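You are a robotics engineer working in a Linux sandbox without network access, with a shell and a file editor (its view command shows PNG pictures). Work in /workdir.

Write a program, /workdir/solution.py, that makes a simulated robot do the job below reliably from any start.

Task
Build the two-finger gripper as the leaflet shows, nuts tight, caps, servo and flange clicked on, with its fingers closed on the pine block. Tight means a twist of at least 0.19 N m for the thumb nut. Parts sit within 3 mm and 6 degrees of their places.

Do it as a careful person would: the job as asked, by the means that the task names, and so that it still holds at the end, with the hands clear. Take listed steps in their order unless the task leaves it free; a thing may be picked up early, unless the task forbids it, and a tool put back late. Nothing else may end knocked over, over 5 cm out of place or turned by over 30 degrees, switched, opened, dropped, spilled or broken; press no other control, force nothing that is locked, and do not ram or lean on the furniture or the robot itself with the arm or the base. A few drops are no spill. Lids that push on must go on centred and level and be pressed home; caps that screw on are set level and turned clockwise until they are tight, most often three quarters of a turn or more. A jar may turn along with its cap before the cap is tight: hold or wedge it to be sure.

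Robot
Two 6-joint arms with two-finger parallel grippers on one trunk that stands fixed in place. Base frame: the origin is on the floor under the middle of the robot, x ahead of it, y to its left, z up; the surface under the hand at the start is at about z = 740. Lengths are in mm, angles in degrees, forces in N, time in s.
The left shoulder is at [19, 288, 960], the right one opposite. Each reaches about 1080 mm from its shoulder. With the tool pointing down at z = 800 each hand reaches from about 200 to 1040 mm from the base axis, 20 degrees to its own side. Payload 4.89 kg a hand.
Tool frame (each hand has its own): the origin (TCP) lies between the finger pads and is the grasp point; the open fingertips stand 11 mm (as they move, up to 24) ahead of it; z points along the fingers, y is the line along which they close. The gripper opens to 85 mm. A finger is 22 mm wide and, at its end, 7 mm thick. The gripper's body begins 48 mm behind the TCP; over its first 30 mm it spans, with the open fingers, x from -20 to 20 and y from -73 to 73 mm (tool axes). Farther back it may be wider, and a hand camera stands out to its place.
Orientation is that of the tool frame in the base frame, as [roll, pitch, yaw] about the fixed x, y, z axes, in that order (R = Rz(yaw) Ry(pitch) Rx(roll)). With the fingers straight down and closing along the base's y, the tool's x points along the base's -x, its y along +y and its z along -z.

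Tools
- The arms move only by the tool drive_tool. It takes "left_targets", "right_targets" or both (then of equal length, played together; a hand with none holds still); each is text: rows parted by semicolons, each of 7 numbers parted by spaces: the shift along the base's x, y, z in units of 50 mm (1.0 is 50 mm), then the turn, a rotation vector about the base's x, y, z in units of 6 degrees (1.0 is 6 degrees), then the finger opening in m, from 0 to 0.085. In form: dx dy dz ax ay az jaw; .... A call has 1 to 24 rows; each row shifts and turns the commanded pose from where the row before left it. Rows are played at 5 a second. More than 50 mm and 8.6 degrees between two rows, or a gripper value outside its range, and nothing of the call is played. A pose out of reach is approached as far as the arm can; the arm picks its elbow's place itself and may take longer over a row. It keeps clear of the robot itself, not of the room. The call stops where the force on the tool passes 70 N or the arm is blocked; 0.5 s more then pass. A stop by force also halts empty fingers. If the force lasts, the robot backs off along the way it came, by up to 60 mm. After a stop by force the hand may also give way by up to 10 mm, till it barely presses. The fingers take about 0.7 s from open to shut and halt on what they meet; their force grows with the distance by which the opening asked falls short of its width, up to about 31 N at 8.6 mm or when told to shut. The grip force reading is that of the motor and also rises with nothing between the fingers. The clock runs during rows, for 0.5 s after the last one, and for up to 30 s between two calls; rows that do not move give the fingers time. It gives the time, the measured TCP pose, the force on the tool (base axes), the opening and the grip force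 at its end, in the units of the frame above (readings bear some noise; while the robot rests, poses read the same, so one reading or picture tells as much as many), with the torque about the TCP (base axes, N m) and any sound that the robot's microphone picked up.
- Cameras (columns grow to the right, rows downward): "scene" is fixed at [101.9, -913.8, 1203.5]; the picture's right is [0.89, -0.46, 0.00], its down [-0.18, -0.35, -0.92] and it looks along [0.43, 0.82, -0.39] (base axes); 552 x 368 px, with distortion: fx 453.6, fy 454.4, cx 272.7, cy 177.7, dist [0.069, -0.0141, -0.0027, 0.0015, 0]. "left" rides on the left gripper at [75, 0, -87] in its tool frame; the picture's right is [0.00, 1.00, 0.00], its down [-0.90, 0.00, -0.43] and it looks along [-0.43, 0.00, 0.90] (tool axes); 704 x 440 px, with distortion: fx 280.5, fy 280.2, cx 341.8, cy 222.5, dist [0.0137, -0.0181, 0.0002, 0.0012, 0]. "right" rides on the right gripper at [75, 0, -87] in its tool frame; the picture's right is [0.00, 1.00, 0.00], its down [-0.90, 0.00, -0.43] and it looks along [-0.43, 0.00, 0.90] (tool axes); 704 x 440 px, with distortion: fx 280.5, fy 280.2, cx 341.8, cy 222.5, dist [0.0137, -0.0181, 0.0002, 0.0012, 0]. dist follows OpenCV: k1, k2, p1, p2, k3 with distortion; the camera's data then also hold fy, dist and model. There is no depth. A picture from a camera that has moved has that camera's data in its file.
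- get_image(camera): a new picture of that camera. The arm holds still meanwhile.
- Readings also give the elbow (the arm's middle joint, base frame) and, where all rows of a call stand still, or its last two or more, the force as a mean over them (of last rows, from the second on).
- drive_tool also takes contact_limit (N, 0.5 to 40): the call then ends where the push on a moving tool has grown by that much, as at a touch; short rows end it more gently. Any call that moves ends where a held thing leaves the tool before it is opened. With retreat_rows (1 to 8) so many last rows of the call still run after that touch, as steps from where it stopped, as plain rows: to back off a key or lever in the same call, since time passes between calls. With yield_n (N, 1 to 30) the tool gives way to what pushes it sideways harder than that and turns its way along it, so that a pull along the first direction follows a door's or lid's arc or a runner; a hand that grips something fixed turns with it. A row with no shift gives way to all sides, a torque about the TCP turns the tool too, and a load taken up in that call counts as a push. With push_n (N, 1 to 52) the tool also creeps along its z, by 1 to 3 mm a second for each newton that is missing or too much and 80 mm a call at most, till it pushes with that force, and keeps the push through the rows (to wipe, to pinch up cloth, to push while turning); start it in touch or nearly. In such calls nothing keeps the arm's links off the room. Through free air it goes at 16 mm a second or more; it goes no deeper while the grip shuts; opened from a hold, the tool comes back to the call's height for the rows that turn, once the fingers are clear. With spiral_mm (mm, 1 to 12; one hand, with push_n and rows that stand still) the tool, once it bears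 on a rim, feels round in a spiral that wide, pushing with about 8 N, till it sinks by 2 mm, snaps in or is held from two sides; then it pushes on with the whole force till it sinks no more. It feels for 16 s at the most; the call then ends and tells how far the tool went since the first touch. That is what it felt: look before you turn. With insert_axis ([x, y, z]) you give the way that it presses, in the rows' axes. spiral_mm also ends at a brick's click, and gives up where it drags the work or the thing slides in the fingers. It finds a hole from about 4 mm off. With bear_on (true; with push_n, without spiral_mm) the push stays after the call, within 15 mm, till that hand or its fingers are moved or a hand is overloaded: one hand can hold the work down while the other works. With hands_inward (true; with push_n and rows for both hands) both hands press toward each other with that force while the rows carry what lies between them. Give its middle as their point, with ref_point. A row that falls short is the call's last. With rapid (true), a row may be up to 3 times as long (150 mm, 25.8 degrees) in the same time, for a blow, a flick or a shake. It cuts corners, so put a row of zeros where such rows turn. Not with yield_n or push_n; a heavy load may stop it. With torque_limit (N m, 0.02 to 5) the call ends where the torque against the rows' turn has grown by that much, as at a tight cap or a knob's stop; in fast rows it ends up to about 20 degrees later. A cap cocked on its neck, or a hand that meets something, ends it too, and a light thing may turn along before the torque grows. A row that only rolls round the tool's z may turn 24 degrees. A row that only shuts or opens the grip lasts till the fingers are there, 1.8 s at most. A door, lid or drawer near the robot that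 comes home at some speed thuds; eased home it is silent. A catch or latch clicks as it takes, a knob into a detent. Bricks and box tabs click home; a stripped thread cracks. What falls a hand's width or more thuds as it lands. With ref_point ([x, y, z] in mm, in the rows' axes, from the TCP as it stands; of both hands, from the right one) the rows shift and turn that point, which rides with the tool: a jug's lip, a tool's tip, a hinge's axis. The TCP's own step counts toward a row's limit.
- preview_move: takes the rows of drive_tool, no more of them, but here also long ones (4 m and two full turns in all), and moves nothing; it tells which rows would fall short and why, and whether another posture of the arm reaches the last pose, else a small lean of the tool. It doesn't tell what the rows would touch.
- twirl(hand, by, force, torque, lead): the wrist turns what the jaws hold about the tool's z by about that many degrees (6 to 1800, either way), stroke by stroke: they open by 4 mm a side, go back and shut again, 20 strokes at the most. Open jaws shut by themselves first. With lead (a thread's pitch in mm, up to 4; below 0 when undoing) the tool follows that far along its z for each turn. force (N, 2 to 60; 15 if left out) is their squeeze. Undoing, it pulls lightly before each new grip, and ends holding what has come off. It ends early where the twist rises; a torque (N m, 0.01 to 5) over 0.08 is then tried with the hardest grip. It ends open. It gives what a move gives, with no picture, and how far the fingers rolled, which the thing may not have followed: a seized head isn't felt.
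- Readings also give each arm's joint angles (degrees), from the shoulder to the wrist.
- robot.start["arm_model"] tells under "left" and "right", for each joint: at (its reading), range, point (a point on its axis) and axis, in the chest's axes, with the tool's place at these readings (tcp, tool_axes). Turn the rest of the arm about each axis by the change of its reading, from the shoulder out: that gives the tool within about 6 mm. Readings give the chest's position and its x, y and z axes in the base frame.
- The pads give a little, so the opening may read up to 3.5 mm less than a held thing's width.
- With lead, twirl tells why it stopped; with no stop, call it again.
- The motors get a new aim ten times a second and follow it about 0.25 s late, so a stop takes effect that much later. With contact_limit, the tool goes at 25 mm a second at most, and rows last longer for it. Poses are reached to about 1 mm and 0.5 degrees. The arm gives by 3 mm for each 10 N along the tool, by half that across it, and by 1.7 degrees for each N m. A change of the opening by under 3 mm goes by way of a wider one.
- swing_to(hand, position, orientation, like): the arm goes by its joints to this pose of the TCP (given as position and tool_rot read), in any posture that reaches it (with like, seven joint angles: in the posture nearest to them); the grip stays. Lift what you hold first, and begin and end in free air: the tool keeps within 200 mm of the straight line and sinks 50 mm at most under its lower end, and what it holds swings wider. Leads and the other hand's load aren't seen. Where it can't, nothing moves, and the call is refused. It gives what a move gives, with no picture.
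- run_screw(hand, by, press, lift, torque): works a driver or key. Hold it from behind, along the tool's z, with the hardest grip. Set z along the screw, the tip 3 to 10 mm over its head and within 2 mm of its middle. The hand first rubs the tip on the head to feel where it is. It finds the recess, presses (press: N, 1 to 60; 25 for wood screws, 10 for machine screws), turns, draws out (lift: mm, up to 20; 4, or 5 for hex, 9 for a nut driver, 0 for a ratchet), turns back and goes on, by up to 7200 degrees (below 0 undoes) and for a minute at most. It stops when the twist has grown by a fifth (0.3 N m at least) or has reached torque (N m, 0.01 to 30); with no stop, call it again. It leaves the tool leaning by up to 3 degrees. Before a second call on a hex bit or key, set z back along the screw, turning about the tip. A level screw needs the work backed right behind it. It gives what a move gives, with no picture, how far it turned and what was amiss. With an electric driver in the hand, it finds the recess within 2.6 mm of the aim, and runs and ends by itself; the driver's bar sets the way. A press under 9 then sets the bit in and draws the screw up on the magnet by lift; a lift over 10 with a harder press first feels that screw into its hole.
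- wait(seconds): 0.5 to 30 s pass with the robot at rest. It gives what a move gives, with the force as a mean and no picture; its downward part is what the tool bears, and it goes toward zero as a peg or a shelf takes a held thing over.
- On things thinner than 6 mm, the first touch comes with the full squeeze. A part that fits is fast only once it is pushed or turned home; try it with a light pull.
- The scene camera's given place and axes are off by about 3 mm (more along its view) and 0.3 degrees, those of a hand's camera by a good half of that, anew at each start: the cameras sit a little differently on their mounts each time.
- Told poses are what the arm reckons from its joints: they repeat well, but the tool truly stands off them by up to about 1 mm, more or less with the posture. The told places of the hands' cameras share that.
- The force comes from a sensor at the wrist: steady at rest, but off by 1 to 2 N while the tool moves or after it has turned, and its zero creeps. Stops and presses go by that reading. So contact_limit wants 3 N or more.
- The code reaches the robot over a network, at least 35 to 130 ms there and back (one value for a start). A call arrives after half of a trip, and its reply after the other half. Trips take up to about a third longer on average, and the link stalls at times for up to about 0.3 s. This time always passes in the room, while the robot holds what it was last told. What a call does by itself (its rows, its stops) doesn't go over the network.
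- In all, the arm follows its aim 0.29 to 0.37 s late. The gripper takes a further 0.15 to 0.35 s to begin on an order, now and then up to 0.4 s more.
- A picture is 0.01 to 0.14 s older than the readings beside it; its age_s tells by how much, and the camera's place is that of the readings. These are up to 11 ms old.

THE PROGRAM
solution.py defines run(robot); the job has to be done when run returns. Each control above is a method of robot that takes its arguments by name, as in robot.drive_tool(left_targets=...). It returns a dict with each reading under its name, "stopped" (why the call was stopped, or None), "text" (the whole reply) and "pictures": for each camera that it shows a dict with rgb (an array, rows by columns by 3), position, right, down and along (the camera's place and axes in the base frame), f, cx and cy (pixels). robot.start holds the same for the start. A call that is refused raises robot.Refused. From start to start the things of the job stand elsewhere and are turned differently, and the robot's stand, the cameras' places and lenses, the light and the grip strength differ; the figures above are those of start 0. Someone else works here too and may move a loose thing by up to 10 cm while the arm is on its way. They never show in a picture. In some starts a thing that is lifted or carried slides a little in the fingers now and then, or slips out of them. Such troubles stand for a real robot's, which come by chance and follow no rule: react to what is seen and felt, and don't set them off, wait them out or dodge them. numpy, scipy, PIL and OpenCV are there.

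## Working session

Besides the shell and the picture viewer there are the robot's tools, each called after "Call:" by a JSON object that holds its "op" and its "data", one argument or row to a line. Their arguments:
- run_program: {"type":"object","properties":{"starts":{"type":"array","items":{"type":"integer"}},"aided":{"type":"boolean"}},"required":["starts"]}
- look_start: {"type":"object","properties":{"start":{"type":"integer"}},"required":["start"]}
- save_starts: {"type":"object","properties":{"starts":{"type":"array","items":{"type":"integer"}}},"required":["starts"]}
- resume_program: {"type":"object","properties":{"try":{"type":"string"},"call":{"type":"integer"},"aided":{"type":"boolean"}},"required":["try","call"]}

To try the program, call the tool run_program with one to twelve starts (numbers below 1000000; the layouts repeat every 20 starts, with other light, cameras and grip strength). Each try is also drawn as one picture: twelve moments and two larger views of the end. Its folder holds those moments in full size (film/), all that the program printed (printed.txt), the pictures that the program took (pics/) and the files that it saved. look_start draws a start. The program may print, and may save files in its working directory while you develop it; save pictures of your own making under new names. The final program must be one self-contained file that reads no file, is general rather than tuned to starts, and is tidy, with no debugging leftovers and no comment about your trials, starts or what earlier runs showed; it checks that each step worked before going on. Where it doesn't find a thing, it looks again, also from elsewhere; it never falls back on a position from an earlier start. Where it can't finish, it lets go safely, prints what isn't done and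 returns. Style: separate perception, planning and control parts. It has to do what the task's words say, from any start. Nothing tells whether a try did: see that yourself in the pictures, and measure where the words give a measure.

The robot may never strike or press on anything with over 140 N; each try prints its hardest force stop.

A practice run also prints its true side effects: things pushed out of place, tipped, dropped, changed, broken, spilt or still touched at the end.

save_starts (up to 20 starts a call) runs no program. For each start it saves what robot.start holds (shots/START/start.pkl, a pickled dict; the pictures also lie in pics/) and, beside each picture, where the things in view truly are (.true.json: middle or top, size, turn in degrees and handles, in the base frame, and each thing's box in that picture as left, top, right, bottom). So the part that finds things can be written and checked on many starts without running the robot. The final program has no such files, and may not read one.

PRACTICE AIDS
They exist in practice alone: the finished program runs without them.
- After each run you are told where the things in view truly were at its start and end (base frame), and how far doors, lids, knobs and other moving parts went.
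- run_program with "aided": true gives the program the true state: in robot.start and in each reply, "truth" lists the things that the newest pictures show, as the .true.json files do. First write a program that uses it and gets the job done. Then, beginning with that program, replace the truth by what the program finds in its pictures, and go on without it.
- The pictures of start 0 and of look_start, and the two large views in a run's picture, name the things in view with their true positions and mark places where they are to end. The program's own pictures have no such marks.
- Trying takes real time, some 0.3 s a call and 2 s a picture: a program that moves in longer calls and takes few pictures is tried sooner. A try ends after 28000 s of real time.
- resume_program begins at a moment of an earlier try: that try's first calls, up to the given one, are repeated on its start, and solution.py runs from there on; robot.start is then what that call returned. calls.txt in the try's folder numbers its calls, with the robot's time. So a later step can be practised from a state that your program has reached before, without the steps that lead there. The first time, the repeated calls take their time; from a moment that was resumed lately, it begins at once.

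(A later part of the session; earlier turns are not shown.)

```bash
cd /workdir && cat src/f_close.py && cat src/g_plan.py
```

```text
# ======================================================================================
# Perception: the camera's mount, the bed and the held part from close by
# ======================================================================================

def calibrate(views, bed, beside):
    """The change of the camera's pose on its mount, and the bed's pose, that make all views agree."""
    def placed(x):
        return twist(x[:3], x[3:6]), bed @ pose(x[6], x[7], 0, x[8])

    def layout(x):
        change, T = placed(x)
        cameras = [inverse(view.place @ change) for view in views]
        return [(view, BED, camera @ T, [(model, camera @ P) for model, P in beside])
                for view, camera in zip(views, cameras)]

    x, support = fit_edges(layout, [3] * 3 + [0.4] * 3 + [6, 6, 2], (10, 7, 4, 3, 2, 1.5))
    return placed(x) + (support,)


def fit_bed(view, scene, held=()):
    """The bed's pose as this picture has it, which takes up the arm's errors at this posture."""
    hiding = scene.standing()[2:] + list(held)
    hiding = [(model, T) for model, T in hiding if np.linalg.norm(T[:2, 3] - scene.bed[:2, 3]) < 330]
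    below = pose(*view.hand[:2, 3], scene.level + PLATE)
    return fit_pose([view], BED, scene.bed, (1, 1, 0.5, 0.08, 0.08, 0.25), (5, 3, 2, 1.5), hiding, below)


def fit_mounted(view, scene, bed, name, held=(), changes=(np.eye(4),)):
    """A mounted part's pose in the bed's frame, and the share of its edges met; the fit begins at each change."""
    thing = scene.mounted[name]
    hiding = [(other.kind.model, bed @ other.pose) for other in scene.mounted.values() if other is not thing]
    swings = thing.kind in (RED_GEAR, BLUE_GEAR, LINK, PINION)
    spread = (0.1, 0.1, 0, 0, 0, 2) if swings else (1, 1, 0, 0, 0, 0.7 if thing.kind.period else 0)
    T, support = max((fit_pose([view], thing.kind.model, bed @ thing.pose @ change, spread, (6, 4, 2, 1.5),
                               hiding + [(BED, bed)] + list(held)) for change in changes), key=lambda fit: fit[1])
    return inverse(bed) @ T, support


def support_if_propped(view, scene, bed, name, lift):
    """The best share of a mounted part's edges that is met with one end of it, or both, up to so far off its seat."""
    thing = scene.mounted[name]
    model, supports = thing.kind.model, []
    hiding = [(other.kind.model, bed @ other.pose) for other in scene.mounted.values() if other is not thing]
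    for rear, front in lift * np.array([(1, 0), (0, 1), (1, 1), (0.6, 0), (0, 0.6), (0.6, 0.6)]):
        pitch = math.degrees(math.atan2(rear - front, model.high[0] - model.low[0]))
        T = bed @ thing.pose @ twist((model.middle[0], 0, (rear + front) / 2), (0, pitch, 0)) @ pose(-model.middle[0])
        supports.append(fit_pose([view], model, T, (1, 1, 0, 0, 0, 1), (6, 4, 2, 1.5), hiding + [(BED, bed)])[1])
    return max(supports)


def fit_swing(view, bed, mounted_at, names, angles):
    """The angle at which these parts, which swing together, go best with a picture.

    mounted_at(angle) gives all mounted parts. The fit begins at each angle; the first is the likeliest.
    """
    camera = inverse(view.place) @ bed

    def layout(x):
        placed = {name: (thing.kind.model, camera @ thing.pose) for name, thing in mounted_at(x[0]).items()}
        return [(view, *placed[name], [(BED, camera)] + [item for other, item in placed.items() if other != name])
                for name in names]

    fits = [fit_edges(layout, [300], (5, 3, 1.5), [angle]) for angle in angles]
    return max(fits, key=lambda fit: fit[1] + 0.03 * (fit is fits[0]))[0][0]


def fit_held(view, kind, held, spread=(1, 0.3, 0.3, 0.2, 0.7), change=np.eye(4)):
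    """A held part's pose in the hand's frame, and the share of its edges met; the fit begins at the change."""
    pinch = view.hand @ pinch_point(view.opening)
    spin = 0 if not kind.period else 3 if kind is PINION else 0.4
    T = pinch @ change @ inverse(pinch) @ view.hand @ held
    T, support = fit_pose([view], kind.model, T, (*spread, spin), about=pinch)
    return inverse(view.hand) @ T, support


def follow_held(view, kind, held):
    """The same for a part that was seen in the jaws before, and may since have slid down or pivoted."""
    def merit(fit):
        change = inverse(pinch_point(view.opening)) @ fit[0] @ inverse(held) @ pinch_point(view.opening)
        aside, down = np.abs(change[[0, 2], 3])
        pivot = tilt_of(fit[0] @ inverse(still[0]))
        return fit[1] - 0.06 * max(0, aside - 0.4) - 0.012 * down - 0.04 * min(pivot, 3)

    still = fit_held(view, kind, held)
    changes = [twist((0, 0, -slide), (0, pivot, 0)) for slide in (0, 3, 7, 12) for pivot in (0, 4, -4, 10, -10)]
    fits = [fit_held(view, kind, held, (0.1, 0.3, 3, 0.2, 2), change) for change in changes]
    return max([still, *fits], key=merit)
# ======================================================================================
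# Planning: the leaflet's steps
# ======================================================================================

SIDES = (("red", -1), ("blue", 1))


class Step:
    """One part to mount.

    seat(mounted) is its pose on the bed, which may follow the parts named in rests_on; lead_in is
    how far above its seat it can first touch; finish is "drop", "click" or "screw"; peek is how
    far the hand has to go aside for its camera to see the seat.
    """

    def __init__(self, name, kind, seat, lead_in, finish="drop", rests_on=(), peek=0.0):
        self.name, self.kind, self.seat = name, kind, seat
        self.lead_in, self.finish, self.rests_on, self.peek = lead_in, finish, rests_on, peek

    def is_seated(self, T, mounted):
        """Whether a part at this pose on the bed lies on its seat, or a nut on its thread."""
        bores, on_thread = self.kind.model.bores, self.finish == "screw"
        misses = carry(T, bores) - carry(self.seat(mounted), bores)
        misses[:, 2] -= misses[:, 2].clip(0, self.lead_in * on_thread)
        return tilt_of(T) < (10 if on_thread else 4) and np.linalg.norm(misses, axis=1).max() < 2.2


def pinion_seat(mounted):
    """The pinion turned so that a gap of it faces the blue gear's nearest tooth."""
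    toward = math.degrees(math.atan2(PINION_PIN[1] - GEAR_PIN[1], PINION_PIN[0] - GEAR_PIN[0]))
    past = wrap(BLUE_TOOTH + yaw_of(mounted["blue gear link"].pose) - toward, GEAR_PITCH)
    return pose(*PINION_PIN, PLATE, toward + 180 + PINION_PITCH / 2 - past * PINION_PITCH / GEAR_PITCH)


def finger_seat(colour, side):
    def seat(mounted):
        a, b = (carry(mounted[f"{colour} {link} link"].pose, (LINK_LENGTH, 0, 0)) for link in ("gear", "plain"))
        yaw = math.degrees(math.atan2(b[1] - a[1], b[0] - a[0]) - math.atan2(-side * 12, 37))
        return pose(*(a + b)[:2] / 2, LINK_TOP, yaw) @ pose(-18.5, side * 6)
    return seat


def leaflet_steps():
    def fixed(*where):
        return lambda mounted: pose(*where)

    def turned_as(name, x, y, sense=1):
        return lambda mounted: pose(x, y, PLATE, sense * yaw_of(mounted[name].pose))

    def on_finger(name, x, y):
        return lambda mounted: mounted[name].pose @ pose(x, y, FINGER_TOP - LINK_TOP)

    steps = [Step("red gear link", RED_GEAR, fixed(GEAR_PIN[0], -GEAR_PIN[1], PLATE, -OPEN_ANGLE), 10),
             Step("blue gear link", BLUE_GEAR, turned_as("red gear link", *GEAR_PIN, -1), 10,
                  rests_on=["red gear link"])]
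    steps += [Step(f"{colour} plain link", LINK, turned_as(f"{colour} gear link", LINK_PIN[0], side * LINK_PIN[1]), 10)
              for colour, side in SIDES]
    steps += [Step("drive pinion", PINION, pinion_seat, 10, rests_on=["blue gear link"]),
              Step("gear cover", COVER, fixed(0, 0, SHOULDER), 16.4)]
    steps += [Step(f"{which} thumb nut", NUT, fixed(x, 0, COVER_TOP), 8.4, "screw")
              for which, x in zip(("rear", "front"), STUDS)]
    steps += [Step("flange", FLANGE, fixed(FLANGE_PINS[0], 0, PLATE), 14.3, "click"),
              Step("servo", SERVO, fixed(*PINION_PIN, COVER_TOP), 6.8, "click")]
    steps += [Step(f"{colour} finger", kind, finger_seat(colour, side), 18.5,
                   rests_on=[f"{colour} gear link", f"{colour} plain link"])
              for (colour, side), kind in zip(SIDES, (RED_FINGER, BLUE_FINGER))]
    steps += [Step(f"{which} {colour} cap", CAP, on_finger(f"{colour} finger", x, -side * y), 8.5, "click",
                   [f"{colour} finger"])
              for colour, side in SIDES for which, x, y in (("rear", 0, 0), ("front", 37, 12))]
    steps += [Step(f"{colour} pad", PAD, on_finger(f"{colour} finger", BLADE[0], -side * BLADE[1]), 22,
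                   rests_on=[f"{colour} finger"], peek=42) for colour, side in SIDES]
    return steps + [Step("pine block", BLOCK, fixed(POCKET, 0, 10), 16.7)]


def swung(mounted, links, yaw):
    """The mounted parts as they stand when these links are at a yaw."""
    moved = dict(mounted)
    for name in links:
        moved[name] = Thing(mounted[name].kind, pose(*mounted[name].pose[:3, 3], yaw))
    for step in leaflet_steps():
        if step.name in carried_by(mounted, links):
            moved[step.name] = Thing(step.kind, step.seat(moved))
    return moved


def carried_by(mounted, links):
    """The finger on these links, and its caps and pad, as far as they are mounted."""
    colour = links[0].split()[0]
    return [name for name in mounted if colour in name.split() and "link" not in name]


def swinging_links(mounted, colour):
    """The mounted links of one side, in groups that swing as one."""
    links = [name for name in (f"{colour} gear link", f"{colour} plain link") if name in mounted]
    return [links] if f"{colour} finger" in mounted else [[name] for name in links]


def link_out_of_line(mounted, slack):
    """A link that has been knocked round, and the yaw that it should have; None if there is none."""
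    for colour, side in SIDES:
        for name, *_ in swinging_links(mounted, colour):
            yaw, limit = side * OPEN_ANGLE, 4
            if "plain" in name:
                yaw, limit = yaw_of(mounted[f"{colour} gear link"].pose), 1.4
            if abs(yaw_of(mounted[name].pose) - yaw) > limit + slack:
                return name, yaw
    return None


def pad_gap(mounted, colour):
    """How far a pad stands off the block."""
    middle = (inverse(mounted["pine block"].pose) @ mounted[f"{colour} pad"].pose)[:3, 3]
    return abs(middle[1]) - BLOCK.model.high[1] - PAD.model.high[1]


def cap_push(mounted, colour, side):
    """The points, in the bed's frame, through which the rear cap's outer side is pushed to shut a finger."""
    angles = np.linspace(side * yaw_of(mounted[f"{colour} gear link"].pose) + 9, SHUT_ANGLE - 0.5, 12)
    return [(GEAR_PIN[0] + x, side * (GEAR_PIN[1] + y + CAP.model.high[1]), FINGER_TOP + 3)
            for x, y in LINK_LENGTH * np.column_stack([np.cos(np.radians(angles)), np.sin(np.radians(angles))])]


def pad_push(mounted, colour, side):
    """The points through which a pad's outer face is pushed to lay it against the block."""
    x, y = mounted[f"{colour} pad"].pose[:2, 3]
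    gap = pad_gap(mounted, colour)
    return [(x, y + side * (PAD.model.high[1] + off), FINGER_TOP + 3) for off in np.linspace(7, -gap - 0.6, 10)]
```

```bash
cd /workdir && cat src/h_arm.py && cat src/i_work.py
```

```text
# ======================================================================================
# Control: one arm
# ======================================================================================

class Trouble(Exception):
    """Something didn't work as planned."""


class DeadEnd(Trouble):
    """A trouble that another try wouldn't mend."""


class Lost(Trouble):
    """It is no longer known how a part lies; site is a point near which it should be."""

    def __init__(self, kind, site, what):
        super().__init__(f"the {kind.name} {what}")
        self.kind, self.site = kind, np.array(site[:3], float)


class Link:
    """The robot, its newest readings, and the count of parts that it has heard snap on."""

    def __init__(self, robot):
        self.robot, self.readings, self.snaps = robot, robot.start, 0

    def call(self, name, **arguments):
        try:
            reply = getattr(self.robot, name)(**arguments)
        except self.robot.Refused as refusal:
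            raise Trouble(f"{name} was refused: {refusal}") from refusal
        if "left_position" in reply:
            self.readings = reply
        heard = str(reply.get("heard"))
        self.snaps += heard.count("snap") + heard.count("click") - heard.count("pop")
        return reply


class Load:
    """A part in the jaws; held is its pose in the hand's frame, sag how much lower it may hang."""

    def __init__(self, kind, width, held):
        self.kind, self.width, self.held, self.sag = kind, width, held, 0.0

    def shifted(self):
        self.sag = 25.0
        return Trouble(f"the {self.kind.name} has shifted in the jaws")


def camera_axes(picture):
    u, _, vt = np.linalg.svd(np.column_stack([picture["right"], picture["down"], picture["along"]]))
    return u @ vt


def straight(start, goal, step, turn_step=8.0):
    """Poses in even steps from just after the start to the goal."""
    shift, turn = goal[:3, 3] - start[:3, 3], turn_of(goal @ inverse(start))
    count = max(1, math.ceil(max(np.linalg.norm(shift) / step, np.linalg.norm(turn) / turn_step)))
    poses = [twist(turn=turn * k / count) @ start for k in range(1, count + 1)]
    for k, T in enumerate(poses, 1):
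        T[:3, 3] = start[:3, 3] + shift * k / count
    return poses


class Arm:
    """Moves one hand. aim is the commanded pose; offset takes the arm's readings to the scene's frame."""

    def __init__(self, link, side):
        self.link, self.side = link, side
        start = link.readings
        self.reach = Reach(np.add(start["chest position"], start["arm_model"][side]["point"][0]))
        self.offset = np.zeros(3)
        self.aim, self.jaw = self.pose, min(self.opening, WIDE_OPEN)
        picture = start["pictures"][side]
        self.mount = twist(camera_axes(picture).T @ (picture["position"] - self.pose[:3, 3]))
        self.tint = self.load = None

    @property
    def pose(self):
        T = twist(self.link.readings[self.side + "_position"] + self.offset)
        T[:3, :3] = Rotation.from_euler("xyz", self.link.readings[self.side + "_tool_rot"], degrees=True).as_matrix()
        return T @ TOOL_TO_HAND

    @property
    def opening(self):
        return float(self.link.readings[self.side + "_opening"])

    @property
    def torque(self):
        """The torque on the hand about the vertical."""
        return float(self.link.readings[self.side + "_moment"][2])

    @property
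    def boxes(self):
        """Boxes that hold the hand, with its load, while the jaws go to the opening asked."""
        if self.load:
            return with_load(hand_boxes(self.opening, self.opening), self.load.kind, self.load.held, self.load.sag)
        return hand_boxes(min(self.jaw, self.opening), min(max(self.jaw, self.opening), WIDE_OPEN))

    def look(self):
        picture = self.link.call("get_image", camera=self.side)["pictures"][self.side]
        wrist = twist(self.pose[:3, 3])
        wrist[:3, :3] = camera_axes(picture)
        view = View(picture, wrist @ self.mount, self.pose, self.opening)
        if self.tint is not None:
            view.sort_paints(self.tint)
        return view

    def _rows(self, chain):
        rows = [[*(b[:3, 3] - a[:3, 3]) / 50, *turn_of(b @ inverse(a)) / 6, self.jaw / 1000]
                for a, b in zip(chain, chain[1:])]
        return {self.side + "_targets": "; ".join(" ".join(f"{value:.5f}" for value in row) for row in rows)}

    def can_pass(self, poses):
        """Whether the hand can go through these poses without the arm meeting the robot or a joint's end."""
        return "fall short" not in self.link.call("preview_move", **self._rows([self.aim, *poses]))["text"]

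    def play(self, poses, **options):
        """Plays one row for each pose; tells whether the hand got to the last one."""
        for first in range(0, len(poses), 24):
            chain = [self.aim] + poses[first:first + 24]
            stopped = self.link.call("drive_tool", **self._rows(chain), **options)["stopped"]
            self.aim = chain[-1]
            if stopped and "contact_limit" in options:
                self.aim = self._got_to(chain)
            elif stopped or "push_n" in options or not (options or self.is_at(self.aim, 4)):
                self.aim = self.pose
            self._check_load(poses[:first + 24])
            if self.aim is not chain[-1]:
                return False
        return True

    def is_at(self, goal, distance):
        return (np.linalg.norm(goal[:3, 3] - self.pose[:3, 3]) < distance
                and np.linalg.norm(turn_of(goal @ inverse(self.pose))) < 0.6 * distance)

    def _got_to(self, chain):
        """The commanded pose after a touch: on the rows' line, as far along as the hand got."""
        line = [T for a, b in zip(chain, chain[1:]) for T in straight(a, b, 0.2, 0.2)]
        here = self.pose[:3, 3]
        nearest = min([chain[0]] + line, key=lambda T: np.linalg.norm(T[:3, 3] - here))
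        return nearest if np.linalg.norm(nearest[:3, 3] - here) < 3 else self.pose

    def _check_load(self, poses):
        """Checks the opening against the load's width; a part is missed a few rows after it has left the jaws."""
        load = self.load
        if load and self.opening < self.jaw + 2:
            self.load = None
            row = int(np.argmin([np.linalg.norm(T[:3, 3] - self.pose[:3, 3]) for T in poses]))
            raise Lost(load.kind, carry(poses[max(0, row - 3)] @ load.held, load.kind.model.middle), "has slipped")
        if load and not load.sag and not self._spans(load.width):
            raise load.shifted()

    def _spans(self, width):
        return max(width - 4.5, 3) < self.opening < width + 2

    def go(self, goal, step=45.0, **options):
        return self.play(straight(self.aim, goal, step), **options)

    def follow(self, path, goal, step):
        """Goes up to a path, along it and down to the goal."""
        across = [path[0]]
        for T, after in zip(path[1:], path[2:]):
            if len(straight(across[-1], after, step + 3, 8.4)) > 1:
                across += straight(across[-1], T, step + 3, 8.4)
        across += straight(across[-1], path[-1], step + 3, 8.4)
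        rise = straight(self.aim, path[0], step) if path[0][2, 3] > self.aim[2, 3] + 3 else []
        return self.play(rise + across + path[-1:] + straight(path[-1], goal, step))

    def feel(self, shift, limit=5.0, step=5.0):
        """Shifts the hand; tells whether it got there without a push of more than the limit."""
        return self.go(twist(shift) @ self.aim, step, contact_limit=limit)

    def lower(self, distance, limit=5.0, step=5.0):
        return self.feel((0, 0, -distance), limit, step)

    def lift(self, distance, step=20.0):
        return self.go(raised(self.aim, distance), step)

    def get_free(self):
        """Takes a hand that the robot's body or the other arm hems in toward the open table, and up."""
        for x, y in ((60, 0), (45, 45), (0, 60), (45, -45), (0, -60), (-60, 0)):
            aside = twist((x, self.reach.side * y, 15)) @ self.aim
            if self.can_pass([aside, raised(aside, 90)]):
                self.go(aside, 5, contact_limit=8)
                self.lift(90)
                return

    def settle(self, goal, axis, keys, tolerance):
        """Corrects the commanded pose till these points of the hand's frame are on the goal, seen along an axis."""
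        for attempt in range(7):
            misses = carry(goal, keys) - carry(self.pose, keys)
            turn = turn_of(goal @ inverse(self.pose))
            miss = max(np.linalg.norm(np.cross(misses, axis), axis=1).max(), 0.6 * np.linalg.norm(turn))
            if miss < tolerance * (1 + 0.12 * attempt):
                break
            gain, shift = 0.6 if attempt else 0.8, goal[:3, 3] - self.pose[:3, 3]
            aim = twist(turn=gain * turn) @ self.aim
            aim[:3, 3] = self.aim[:3, 3] + gain * (shift - (shift @ axis) * axis)
            self.go(aim)
        self.aim = self.pose

    def relax(self):
        """Takes the push off whatever the hand bears down on."""
        lag = self.pose[2, 3] - self.aim[2, 3]
        if lag > 1.3:
            self.lift(lag, 3)

    def set_jaw(self, opening):
        self.load, self.jaw = None, min(max(opening, 0.0), WIDE_OPEN)
        self.play([self.aim])

    def grip(self, width):
        """Shuts the jaws with their full force; tells whether they hold something that wide."""
        self.jaw = max(0.0, width - 12)
        self.play([self.aim] * 3)
        return self._spans(width)

    def twirl(self, by, torque, lead):
        """Turns what stands between the jaws, stroke by stroke; tells how far, and whether it met the torque."""
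        self.load = None
        reply = self.link.call("twirl", hand=self.side, by=by, force=15, torque=torque, lead=lead)
        self.aim, self.jaw = self.pose, min(self.opening, WIDE_OPEN)
        rolled = re.search(r"fingers rolled: (-?[\d.]+)", reply["text"])
        return float(rolled[1]) if rolled else 0.0, bool(reply["stopped"])
# ======================================================================================
# Control: both arms at the table
# ======================================================================================

class Workplace:
    """Both arms and what they know of the table; arm is the one at work."""

    TABLE_GUESS, SURVEY_HEIGHT = 740.0, 320.0
    SURVEY_SPOTS = ((675, 170), (410, 170), (410, 520), (675, 520))

    def __init__(self, robot):
        self.link = Link(robot)
        self.arms = {side: Arm(self.link, side) for side in ("left", "right")}
        self.arm = self.arms["right"]
        self.scene = None

    @property
    def reaches(self):
        return {side: arm.reach for side, arm in self.arms.items()}

    def way_to(self, goal, arm):
        return way(self.scene, arm.reach, arm.aim, goal, arm.boxes, 12 if arm.load else 110)

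    def can_visit(self, side, goal):
        """Whether a hand can come along its fingers to a pose and leave it again; it is then the one at work."""
        arm, back = self.use(side), goal @ pose(z=65)
        path = self.way_to(back, arm)
        return arm.can_pass(path[::1 + len(path) // 16] + [path[-1], back, goal, back, raised(back, 70)])

    def travel(self, goal, stay_clear=False, arm=None):
        """Takes a hand over all things to the goal; with stay_clear it stops short where they are near."""
        arm = arm or self.arm
        if stay_clear:
            clear = max(clear_height(goal, arm.boxes, self.scene.obstacles(), 10), arm.reach.lowest(goal))
            goal = raised(goal, max(0.0, clear - goal[2, 3]))
        for attempt in range(3):
            if attempt == 2:
                arm.get_free()
            if arm.follow(self.way_to(goal, arm), goal, 24 if arm.load else 45):
                return
        raise Trouble(f"the {arm.side} hand didn't get where it was sent")

    def park(self, arm):
        spot = arm.reach.base + (350, arm.reach.side * 270)
        goal = pose(*spot, self.scene.level + 300, arm.reach.heading(spot))
        if np.linalg.norm(goal[:3, 3] - arm.aim[:3, 3]) > 20:
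            self.travel(goal, arm=arm)

    def use(self, side):
        for arm in self.arms.values():
            if arm.side != side:
                self.park(arm)
        self.arm = self.arms[side]
        return self.arm

    def look_from(self, goal):
        self.arm.jaw = WIDE_OPEN
        self.travel(goal, stay_clear=True)
        return self.arm.look()

    def look_down(self, x, y, height, yaw=0.0):
        """A picture from over a point, by the hand that gets there."""
        goal = pose(x, y, self.scene.level + height, yaw)
        if not (self.arm.reach.allows(goal) and y * self.arm.reach.side > -150):
            self.use("left" if y > 0 else "right")
        return self.look_from(goal)

    def look_round(self, point):
        """Pictures of a point from above and from three sides, set right by the bed where they show it."""
        point = np.append(point[:2], self.scene.level + 120)
        views = [self.look_down(min(max(point[0] + 10, 380), 780), point[1], 200)]
        if self.arm.reach.stretch(pose(*point)) > 4 or self.arm.reach.radius(pose(*point)) < Reach.NEAREST:
            self.use(min(self.arms, key=lambda side: self.arms[side].reach.stretch(pose(*point))))
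        reach = self.arm.reach
        turns = sorted((-120, 0, 120), reverse=reach.wrist_turn(self.arm.aim) > 0)
        views += [self.look_from(pose(*point, reach.heading(point) + turn) @ pose(-15)) for turn in turns]
        if np.linalg.norm(point[:2] - carry(self.scene.bed, BED.middle)[:2]) < BED.radius:
            for view in views:
                bed, support = fit_bed(view, self.scene)
                if support > 0.4:
                    view.place = self.scene.bed @ inverse(bed) @ view.place
        return views

    def prepare(self):
        """Looks over the table, gauges each hand and its camera at the bed, and finds the parts."""
        views = {arm: self.survey(arm) for arm in self.arms.values()}
        self.scene = Scene(sum(views.values(), []), self.TABLE_GUESS)
        beds = {}
        for arm in self.arms.values():
            self.use(arm.side)
            change, beds[arm] = self.gauge(arm)
            arm.mount = arm.mount @ change
            for view in views[arm]:
                view.place = view.place @ change
        bed = beds[self.arm]
        for arm in self.arms.values():
            arm.offset = carry(bed, (20, 0, 0)) - carry(beds[arm], (20, 0, 0))
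            arm.aim = twist(arm.offset) @ arm.aim
            for view in views[arm]:
                view.place, view.hand = twist(arm.offset) @ view.place, twist(arm.offset) @ view.hand
        self.scene = Scene(sum(views.values(), []), bed[2, 3])
        self.scene.bed = bed

    def survey(self, arm):
        height, views = self.TABLE_GUESS + self.SURVEY_HEIGHT, []
        arm.jaw = WIDE_OPEN
        arm.lift(height - arm.aim[2, 3], 45)
        for x, y in self.SURVEY_SPOTS:
            arm.go(pose(x, arm.reach.side * y, height))
            views.append(arm.look())
        arm.tint = np.median([view.table_tint() for view in views], 0)
        for view in views:
            view.sort_paints(arm.tint)
        return views

    def gauge(self, arm):
        """Touches the bed's plate for its height, then looks at it from four sides."""
        scene = self.scene
        spot = scene.bed @ pose(-45, -22, PLATE + tip_reach(0))
        spot = min((spot, spot @ pose(yaw=180)), key=lambda H: abs(arm.reach.wrist_turn(H)))
        arm.jaw = 0.0
        self.travel(raised(spot, 45))
        if arm.lower(65, 4):
            raise Trouble("the bed wasn't felt where it was seen")
        arm.lift(3)
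        arm.lower(8, 3.5, 1)
        bed = raised(scene.bed, arm.pose[2, 3] - spot[2, 3])
        arm.lift(45)
        views = []
        for turn, x in ((-125, 50), (-40, -30), (45, 60), (130, -20)):
            at = carry(bed, (x, 0, 85))
            views.append(self.look_from(pose(*at, arm.reach.heading(at) + turn)))
        change, bed, support = calibrate(views, bed, scene.standing()[2:])
        if support < 0.4:
            raise Trouble(f"the {arm.side} camera couldn't be gauged on the bed")
        return change, bed
```

```bash
cd /workdir && cat src/j_handle.py && cat src/g_ways.py && cat src/z_dev.py
```

```text
# ======================================================================================
# Control: finding, taking and leaving parts
# ======================================================================================

class Handler(Workplace):
    """Handles loose parts; lost lists those that have to be looked for."""

    CHOICES = 150

    def __init__(self, robot):
        super().__init__(robot)
        self.lost = []

    def likely_spots(self, kind, site):
        """Where to look for a part: at the site, wherever its paint shows on the table, and on the bed."""
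        if site is not None:
            yield site
        side, seen = self.arm.reach.side, []
        for sign, (x, y) in itertools.product((side, -side), self.SURVEY_SPOTS):
            view = self.look_down(x, sign * y, self.SURVEY_HEIGHT - 40)
            self.scene.recheck([view])
            for spot in self.scene.strange_spots(view, kind):
                if all(np.linalg.norm(spot - other) > 70 for other in seen):
                    seen.append(spot)
                    yield spot
        yield from carry(self.scene.bed, [(40, 0, 0), (160, 0, 0), (-80, 0, 0)])

    def hunt(self, kind, spot):
        views = self.look_round(spot)
        self.scene.recheck(views, spot)
        return Hunt(self.scene, views, kind, spot).best()

    def find(self, kind, site):
        """Finds a part, however it lies, and adds it to the scene; tells whether it could."""
        best, found = Hunt.FAIR, None
        for spot in self.likely_spots(kind, site):
            grade, thing = self.hunt(kind, spot)
            if grade > 0.7 * Hunt.FAIR and np.linalg.norm(thing.middle[:2] - spot[:2]) > 50:
                grade, thing = self.hunt(kind, thing.middle)
            if grade > best:
                best, found = grade, thing
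            if best > (Hunt.FAIR + 0.05 if spot is site else Hunt.SURE):
                break
        if found:
            self.scene.add(found)
        return found is not None

    def choose(self, planner, things, arms):
        """The best pick that one of these arms can get to; None if there is none."""
        picks = itertools.islice(planner.ranked(things, {arm.side: arm.aim for arm in arms}), self.CHOICES)
        return next((pick for pick in picks if self.can_visit(pick.side, pick.hand)), None)

    def approach(self, kind, planner):
        """Brings an open hand over a part of this kind, seen just now; one that has fallen goes first."""
        scene, site = self.scene, None
        for _ in range(5):
            if not (scene.all_of(kind) or self.find(kind, site)):
                raise DeadEnd(f"no {kind.name} was found")
            fallen = [thing for thing in scene.all_of(kind) if not scene.stands_on_table(thing)]
            pick = self.choose(planner, fallen or scene.all_of(kind), self.arms.values())
            if pick is None:
                raise DeadEnd(f"no hand can take the {kind.name} as it lies")
            site = pick.thing.middle
            try:
                view = self.look_from(pick.hand @ pose(z=55))
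            except Trouble:
                planner.failed.append(pick.hand)
                raise
            scene.recheck([view], site)
            if fallen and pick.thing not in scene.loose:
                raise Lost(kind, site, "has moved")
            scene.discover([view])
            if pick.thing in scene.loose:
                closer = self.choose(planner, [pick.thing], [self.arm])
                if closer is not None and closer.cost < pick.cost + 20:
                    return closer
        raise Trouble(f"the {kind.name} wasn't seen from close by")

    def grip_at(self, goal, width, gap, slack=3.0):
        """Comes along the fingers to a pose, or slack short of it; tells whether they then grip that width."""
        arm, axis = self.arm, goal[:3, 2]
        opening = arm.jaw = min(width + 2 * gap, WIDE_OPEN)
        back = backed_off(goal, hand_boxes(width - 1, opening), self.scene.obstacles())
        self.travel(back)
        arm.settle(back, axis, [(0, 0, -20)], 0.8 if gap > 4 else 0.6)
        arm.feel(axis * ((goal - arm.pose)[:3, 3] @ axis))
        if arm.is_at(goal, slack) and arm.grip(width):
            return True
        arm.set_jaw(opening)
        arm.go(back, 20)
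        return False

    def take(self, pick, planner):
        arm, scene, grasp, thing = self.arm, self.scene, pick.grasp, pick.thing
        gripped = self.grip_at(pick.hand, grasp.width, pick.gap, 3 if pick.direct else 7)
        scene.loose.remove(thing)
        if gripped:
            held = fit_held(arm.look(), thing.kind, grasp.held(arm.pose, thing.pose))[0]
            arm.load = Load(thing.kind, grasp.width, held)
            if arm.feel((0, 0, 14 if scene.stands_on_table(thing) else 30), 14, 7):
                return
            arm.lower(arm.pose[2, 3] - pick.hand[2, 3])
            self.let_go()
        planner.failed.append(pick.hand)
        raise Lost(thing.kind, thing.middle, "couldn't be taken")

    def let_go(self):
        """Opens the jaws and draws back, tipping a part that leans the way the hand does; gives its place."""
        arm, load = self.arm, self.arm.load
        arm.relax()
        T = arm.pose @ load.held
        arm.set_jaw(max(load.width, arm.opening) + RELEASE)
        if tilt_of(T) > 20:
            arm.feel(np.append(14 * arm.aim[:2, 2], 0))
        self.draw_back(carry(T, load.kind.model.points))
        return carry(T, load.kind.model.middle)

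    def draw_back(self, points=()):
        arm = self.arm
        arm.go(backed_off(arm.aim, arm.boxes, np.vstack([self.scene.obstacles(), *points])), 20)

    def put_down(self, planner):
        """Leaves the held part on a free spot of the table, as upright as the hand allows."""
        arm, load = self.arm, self.arm.load
        places = itertools.islice(planner.resting_places(arm.side, arm.aim, load), self.CHOICES)
        T = next((T for T in places if self.can_visit(arm.side, T @ inverse(load.held))), None)
        if T is None:
            raise DeadEnd(f"there is no place to put the {load.kind.name}")
        self.travel(raised(T @ inverse(load.held), 14 + load.sag))
        arm.lower(load.sag + (16 if lowest_point(T, load.kind) < self.scene.level + 0.5 else 14), 4, 3)
        self.lost.append(Lost(load.kind, self.let_go(), "was put down"))

    def clear_up(self, planner):
        """Empties the hand and finds all that is lost."""
        if self.arm.load:
            self.put_down(planner)
        elif self.lost:
            self.draw_back()
        while self.lost:
            self.arm.lift(max(0.0, self.scene.level + 130 - self.arm.aim[2, 3]), 40)
            self.find(self.lost[0].kind, self.lost[0].site)
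            del self.lost[0]
# ======================================================================================
# Planning: reach, room and ways
# ======================================================================================

PATH_SPACING = 12.0


def raised(T, height):
    return pose(z=height) @ T


class Reach:
    """Where one arm can hold its hand."""

    WRIST_TURN, NEAREST, FARTHEST = 166.0, 277.0, 885.0
    WRIST_HEIGHT, WRIST_OFFSET, WRIST_LENGTH, WRIST_AHEAD = 242.0, 133.8, 100.0, 170.0

    def __init__(self, base):
        self.base, self.side = np.array(base[:2], float), math.copysign(1, base[1])

    def heading(self, xy):
        """The yaw of an upright hand at which the last joint stands in the middle of its range."""
        dx, dy = np.subtract(xy[:2], self.base)
        aside = math.asin(min(1.0, self.WRIST_OFFSET / math.hypot(dx, dy)))
        return math.degrees(math.atan2(dy, dx) + self.side * aside)

    def wrist(self, H):
        """The wrist's middle, the axis of the arm's bending joints and the axis of the last joint but one."""
        middle = H[:3, 3] + self.WRIST_HEIGHT * H[:3, 2]
        across = pose(yaw=self.heading(middle))[:3, 1]
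        outward = np.cross(across, H[:3, 2])
        return middle, across, outward / np.linalg.norm(outward)

    def wrist_turn(self, H):
        outward = self.wrist(H)[2]
        return -math.degrees(math.atan2(outward @ H[:3, 1], outward @ H[:3, 0]))

    def wrist_clear(self, H, points, level):
        """Whether the wrist's joints keep off the table, the robot's body and these points."""
        middle, across, outward = self.wrist(H)
        back = middle - self.WRIST_LENGTH * outward
        joints = (middle, back, back + self.side * self.WRIST_OFFSET * across)
        return middle[0] > self.WRIST_AHEAD and all(
            p[2] > level + 85 and np.linalg.norm(points - p, axis=1).min() > 80 for p in joints)

    def radius(self, H):
        return float(np.linalg.norm(H[:2, 3] + self.WRIST_HEIGHT * H[:2, 2] - self.base))

    def lowest(self, H):
        """How low the hand can go here before the arm meets the robot's body."""
        inside = self.NEAREST - self.radius(H)
        return 790 + 2 * inside if inside > 0 else -math.inf

    def allows(self, H):
        return self.radius(H) < self.FARTHEST and H[2, 3] > self.lowest(H) and abs(self.wrist_turn(H)) < self.WRIST_TURN

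    def stretch(self, H):
        """A cost for reaching far out or into the other arm's half."""
        return max(0, self.radius(H) - 560) / 25 + max(0, -self.side * H[1, 3] - 150) / 10


def nearby(points, xy, distance=190.0):
    return points[np.linalg.norm(points[:, :2] - xy[:2], axis=1) < distance]


def box_gaps(H, boxes, points):
    """For each point and box of the hand: the gap sideways, and the point's height over the box's underside."""
    q = carry(inverse(H), points)
    q = q[q[:, 2] > boxes[:, 4].min() - 15][:, None]
    dx = np.maximum(boxes[:, 0] - q[..., 0], q[..., 0] - boxes[:, 1]).clip(0)
    dy = np.maximum(boxes[:, 2] - q[..., 1], q[..., 1] - boxes[:, 3]).clip(0)
    return np.hypot(dx, dy), q[..., 2] - boxes[:, 4]


def room(H, boxes, points):
    """The least gap sideways that the hand keeps as it comes along its fingers to a pose.

    Below 0 it is how far short of the pose the hand would be stopped.
    """
    gap, over = box_gaps(H, boxes, points)
    return float(np.where(gap > 0, gap, -0.7 - over)[over > -0.7].min(initial=50))


def crowding(gap):
    return 280 - 5 * gap if gap <= 0 else 0.5 * max(0.0, 6 - gap) ** 2 + (60 if gap < 1 else 0)


def box_corners(boxes):
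    return np.stack([boxes[:, list(corner)] for corner in itertools.product((0, 1), (2, 3), (4, 5))], 1)


def lowest_corner(H, boxes):
    reach_down = np.minimum(boxes[:, ::2] * H[2, :3], boxes[:, 1::2] * H[2, :3])
    return float(H[2, 3] + reach_down.sum(1).min())


def lowest_point(T, kind):
    return float(carry(T, kind.model.corners)[:, 2].min())


def clear_height(H, boxes, points, margin=12.0):
    """The lowest height of the TCP here at which the hand is well clear of the points."""
    level = pose(*H[:2, 3], 0, yaw_of(H))
    corners = carry(inverse(raised(level, H[2, 3])) @ H, box_corners(boxes))
    upright = np.stack([corners.min(1), corners.max(1)], 2).reshape(-1, 6)
    gap, over = box_gaps(level, upright, nearby(points, H[:2, 3], np.abs(upright[:, :4]).max() + 40))
    return margin + float(over[gap < margin].max(initial=0))


def backed_off(H, boxes, points):
    """The nearest pose back along the fingers at which the hand is above the points round it."""
    for distance in range(20, 160, 10):
        back = H @ pose(z=distance)
        if clear_height(back, boxes, points, 6) < back[2, 3]:
            break
    return back


def with_load(boxes, kind, held, sag):
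    corners = carry(held, kind.model.corners)
    return np.vstack([boxes, np.column_stack([corners.min(0) - sag * UP, corners.max(0)]).ravel()])


def path_over(scene, reach, points, line, start, goal, boxes, cruise):
    """Poses along a line on the table, each as low as the things round it allow, and what the path costs."""
    guesses = [reach.heading(reach.wrist(H)[0]) + reach.wrist_turn(H) for H in (start, goal)]
    yaws = [guess + wrap(yaw_of(H) - guess) for guess, H in zip(guesses, (start, goal))]
    leans = [turn_of(pose(yaw=-yaw) @ H) for yaw, H in zip(yaws, (start, goal))]
    run = np.append(0, np.cumsum(np.linalg.norm(np.diff(line, axis=0), axis=1) + 1e-3))
    turn = abs(yaws[1] - yaws[0]) + np.linalg.norm(leans[1] - leans[0])
    shares = np.linspace(0, 1, 2 + int(max(run[-1] / PATH_SPACING, turn / 4)))
    path = [pose(np.interp(s * run[-1], run, line[:, 0]), np.interp(s * run[-1], run, line[:, 1]), 0,
                 yaws[0] + s * (yaws[1] - yaws[0])) @ twist(turn=leans[0] + s * (leans[1] - leans[0])) for s in shares]
    on_table = np.array([scene.level - lowest_corner(H, boxes) for H in path])
    heights = on_table + np.clip(0.8 * run[-1] * np.minimum(shares, 1 - shares), 12, cruise)
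    heights = np.maximum(heights, [max(clear_height(H, boxes, points), reach.lowest(H)) for H in path])
    cost = (2 + np.clip(heights - on_table - cruise, 0, None) / 12).sum()
    cost += 50 * sum(scene.table_margin(H[:2, 3]) < 40 or reach.radius(H) > reach.FARTHEST for H in path[1:-1])
    apart = np.abs(np.arange(len(path))[:, None] - np.arange(len(path)))
    heights = np.maximum(heights, min(start[2, 3], goal[2, 3]))
    heights = (heights - PATH_SPACING * np.clip(apart - 2, 0, None)).max(1)
    for end, H in ((0, start), (-1, goal)):
        heights = np.maximum(heights, H[2, 3] - 1.5 * PATH_SPACING * apart[end])
    return cost, [raised(H, height) for H, height in zip(path, heights)]


def way(scene, reach, start, goal, boxes, cruise):
    """Poses from above the start to above the goal, clear of all things and cruise mm over the table."""
    a, b = start[:2, 3], goal[:2, 3]
    aside = np.array([a[1] - b[1], b[0] - a[0]]) / max(np.linalg.norm(b - a), 1)
    lines = [np.array([a, b])]
    if np.linalg.norm(b - a) > 120:
        lines += [np.array([a, a + share * (b - a) + offset * aside, b])
                  for share in (0.3, 0.6, 0.95) for offset in (-130, -65, 65, 130)]
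    points, options = scene.obstacles(), []
    for line in lines:
        options.append(path_over(scene, reach, points, line, start, goal, boxes, cruise))
        if options[0][0] < 2.3 * len(options[0][1]):
            break
    return min(options, key=lambda option: option[0])[1]
# ---- development tail (not part of the final program)
import pickle, time, traceback, base64, zlib, sys
np.set_printoptions(precision=2, suppress=True, linewidth=220)
class Dev:
    f = None; views = []; calls = CALL0; step = ''; b = None; t0 = time.time()
def dlog(*a):
    if Dev.f is None: Dev.f = open('trace.txt', 'w')
    print(*a, file=Dev.f, flush=True)
def six(T): return np.append(T[:3, 3], turn_of(T))
def dump_state(b):
    s = b.scene
    return dict(arm=b.arm.side, load=b.arm.load and {**b.arm.load.__dict__, 'kind': b.arm.load.kind.name},
                arms={k: {x: y for x, y in a.__dict__.items() if x not in ('link', 'reach', 'load')} for k, a in b.arms.items()},
                extra={k: v for k, v in b.__dict__.items() if k not in ('link', 'arms', 'arm', 'scene', 'load', 'lost')},
                scene=s and {**s.__dict__, 'loose': [{**t.__dict__, 'kind': t.kind.name} for t in s.loose],
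                             'mounted': {n: {**t.__dict__, 'kind': t.kind.name} for n, t in s.mounted.items()}})
def _obj(cls, d):
    o = cls.__new__(cls); o.__dict__.update(d)
    if 'kind' in d: o.kind = {k.name: k for k in KINDS}[d['kind']]
    return o
def load_scene(d):
    s = _obj(Scene, d); s.loose = [_obj(Thing, t) for t in s.loose]; s.mounted = {n: _obj(Thing, t) for n, t in s.mounted.items()}
    return s
class Tap:
    def __init__(s, robot): s.robot = robot; s.start = robot.start; s.Refused = robot.Refused
    def __getattr__(s, name):
        def call(**k):
            r = getattr(s.robot, name)(**k); Dev.calls += 1
            if name == 'get_image':
                Dev.pic = r['pictures'][k['camera']]; return r
            if name == 'preview_move':
                if 'fall short' in r['text']: dlog('  ', Dev.calls, 'PREVIEW', r['text'][:150], 'has readings' if 'left_position' in r else '')
                return r
            h = k.get('hand') or ('left' if 'left_targets' in k else 'right' if 'right_targets' in k else Dev.b.arm.side)
            o = {a: b for a, b in k.items() if 'targets' not in a and a != 'hand'}; cmd = ''
            if h + '_targets' in k:
                rows = np.array([x.split() for x in k[h + '_targets'].split(';')], float)
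                cmd = f"n{len(rows)} d{rows[:, :3].sum(0) * 50} w{rows[:, 3:6].sum(0) * 6} j{rows[-1, 6] * 1000:.1f}"
            if h + '_position' not in r:
                dlog('  ', Dev.calls, name, r.get('text')); return r
            known = [x for x in r if x.startswith(('left_', 'right_', 'chest')) or x in ('text', 'time_s', 'stopped', 'pictures', 'truth')]
            more = {x: r[x] for x in r if x not in known}
            txt = [l for l in r['text'].split('\n') if not l.startswith(('left_', 'right_', 'chest', 'time_s')) and 'joints allow' not in l]
            T = twist(r[h + '_position']); T[:3, :3] = Rotation.from_euler('xyz', r[h + '_tool_rot'], degrees=True).as_matrix(); T = T @ TOOL_TO_HAND
            dlog('  ', Dev.calls, f"t{r['time_s']}", h[0], name if name != 'drive_tool' else '', cmd, o or '', '->', T[:3, 3], f"y{yaw_of(T):.1f}", 'F', r[h + '_ft_force'],
                 'M', r[h + '_moment'], 'o', r[h + '_opening'], r[h + '_gripper_force'], 'STOP' if r['stopped'] else '', ' | '.join(txt).replace('the commanded pose now lies on the row\'s line, as far along as the tool got', ''))
            return r
        return call
def wrap_fn(owner, name, show):
    g = owner[name] if isinstance(owner, dict) else getattr(owner, name)
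    def h(*a, **k):
        r = g(*a, **k); show(r, *a, **k); return r
    if isinstance(owner, dict): owner[name] = h
    else: setattr(owner, name, h)
def _look(v, arm):
    p = {k: Dev.pic[k] for k in ('f', 'fy', 'cx', 'cy', 'dist')}
    p.update(png=cv2.imencode('.png', v.rgb)[1].tobytes(), place=v.place, hand=v.hand, opening=v.opening, side=arm.side, step=Dev.step, call=Dev.calls, state=dump_state(Dev.b),
             caller=[sys._getframe(k).f_code.co_name for k in (2, 3, 4, 5)])
    with open('views.pkl', 'ab') as f: pickle.dump(p, f)
    dlog('  ', Dev.calls, 'LOOK', len(Dev.views), p['caller']); Dev.views.append(0)
def hook():
    G = globals()
    wrap_fn(Arm, 'look', _look)
    wrap_fn(G, 'calibrate', lambda r, *a: dlog('CAL', six(r[0]), six(r[1]), f'{r[2]:.2f}'))
    wrap_fn(G, 'fit_bed', lambda r, v, s, *a: dlog(' bed', six(inverse(pose(*v.hand[:2, 3], s.level)) @ r[0] @ inverse(s.bed) @ pose(*v.hand[:2, 3], s.level)), f'{r[1]:.2f}'))
    wrap_fn(G, 'fit_mounted', lambda r, v, s, b, n, *a, **k: dlog(' mounted', n, r[0][:3, 3], f'{yaw_of(r[0]):.2f}', 'was', s.mounted[n].pose[:3, 3], f'{yaw_of(s.mounted[n].pose):.2f}', f'{r[1]:.2f}'))
    show_held = lambda tag, r, v, h: dlog(tag, six(pose(z=tip_reach(v.opening) - 4) @ r[0] @ inverse(h) @ pose(z=4 - tip_reach(v.opening))), f'{r[1]:.2f}')
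    wrap_fn(G, 'fit_held', lambda r, v, k, h, *a, **kw: a or show_held(' held', r, v, h))
    wrap_fn(G, 'follow_held', lambda r, v, k, h: show_held(' followed', r, v, h))
    wrap_fn(G, 'fit_swing', lambda r, v, b, m, n, a: dlog(' swing', n[0], len(n), f'{a[0]:.1f} -> {r:.1f}'))
    wrap_fn(Hunt, 'best', lambda r, h: dlog(' hunt', h.kind.name, 'site', h.site, '->', r[1].middle, 'bed', carry(inverse(Dev.b.scene.bed), r[1].middle), f'tilt {tilt_of(r[1].pose):.0f} low {lowest_point(r[1].pose, h.kind) - h.level:.1f} grade {r[0]:.2f}'))
    wrap_fn(Handler, 'choose', lambda r, *a, **k: r and dlog(' pick', r.side, r.thing.middle, f'yaw {yaw_of(r.hand):.0f} tilt {tilt_of(r.hand):.0f} cost {r.cost:.1f} gap {r.gap} pinch', r.grasp.pinch[:3, 3], f'{yaw_of(r.grasp.pinch):.0f}', '' if r.direct else 'RELAY'))
    wrap_fn(Arm, 'settle', lambda r, arm, goal, *a, **k: dlog(' settled', (goal - arm.pose)[:3, 3], turn_of(goal @ inverse(arm.pose))))
    wrap_fn(Builder, 'line_up', lambda r, b, *a, **k: dlog(' goal', r[:3, 3] - b.arm.offset, f'{yaw_of(r):.2f} tilt {tilt_of(r):.2f}'))
    wrap_fn(Builder, 'inspect_finger', lambda r, b, c, *a: dlog(' finger', c, np.array(r)))
    init = Trouble.__init__
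    def tinit(self, *a): dlog('TROUBLE', Dev.calls, *a); init(self, *a)
    Trouble.__init__ = tinit
    build = Builder.build
    def stepwise(self, steps):
        for step in steps:
            if step.name in self.scene.mounted: continue
            Dev.step = step.name
            with open('states.pkl', 'ab') as f: pickle.dump((step.name, Dev.calls, dump_state(self)), f)
            if step.name == STOP_AT: raise SystemExit
            dlog('STEP', step.name, 'call', Dev.calls, f'real {time.time() - Dev.t0:.0f} cpu {time.process_time():.0f}')
            build(self, [step])
        Dev.step = 'end'
        with open('states.pkl', 'ab') as f: pickle.dump(('end', Dev.calls, dump_state(self)), f)
        dlog('STEP end call', Dev.calls)
    Builder.build = stepwise
    binit = Builder.__init__
    def newinit(self, robot):
        Dev.b = self
        if not STATE: return binit(self, robot)
        d = pickle.loads(zlib.decompress(base64.b64decode(STATE)))
        self.link = Link(robot); self.arms = {}; self.lost = []
        for k, a in d['arms'].items():
            self.arms[k] = _obj(Arm, a); self.arms[k].load = None; self.arms[k].link = self.link; self.arms[k].reach = Reach((60, 420 if k == 'left' else -420))
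        self.arm = self.arms[d['arm']]; self.scene = load_scene(d['scene']); self.arm.load = d['load'] and _obj(Load, d['load']); self.__dict__.update(d['extra'])
        Builder.prepare = lambda self: None
    Builder.__init__ = newinit
plain_run = run
def run(robot):
    hook()
    try: (EXPERIMENT or plain_run)(Tap(robot))
    except SystemExit: pass
    except Exception:
        dlog(traceback.format_exc()); print(traceback.format_exc()[-900:])
    print('calls', Dev.calls, 'step', Dev.step, f'real {time.time() - Dev.t0:.0f}')
EXPERIMENT = None
```

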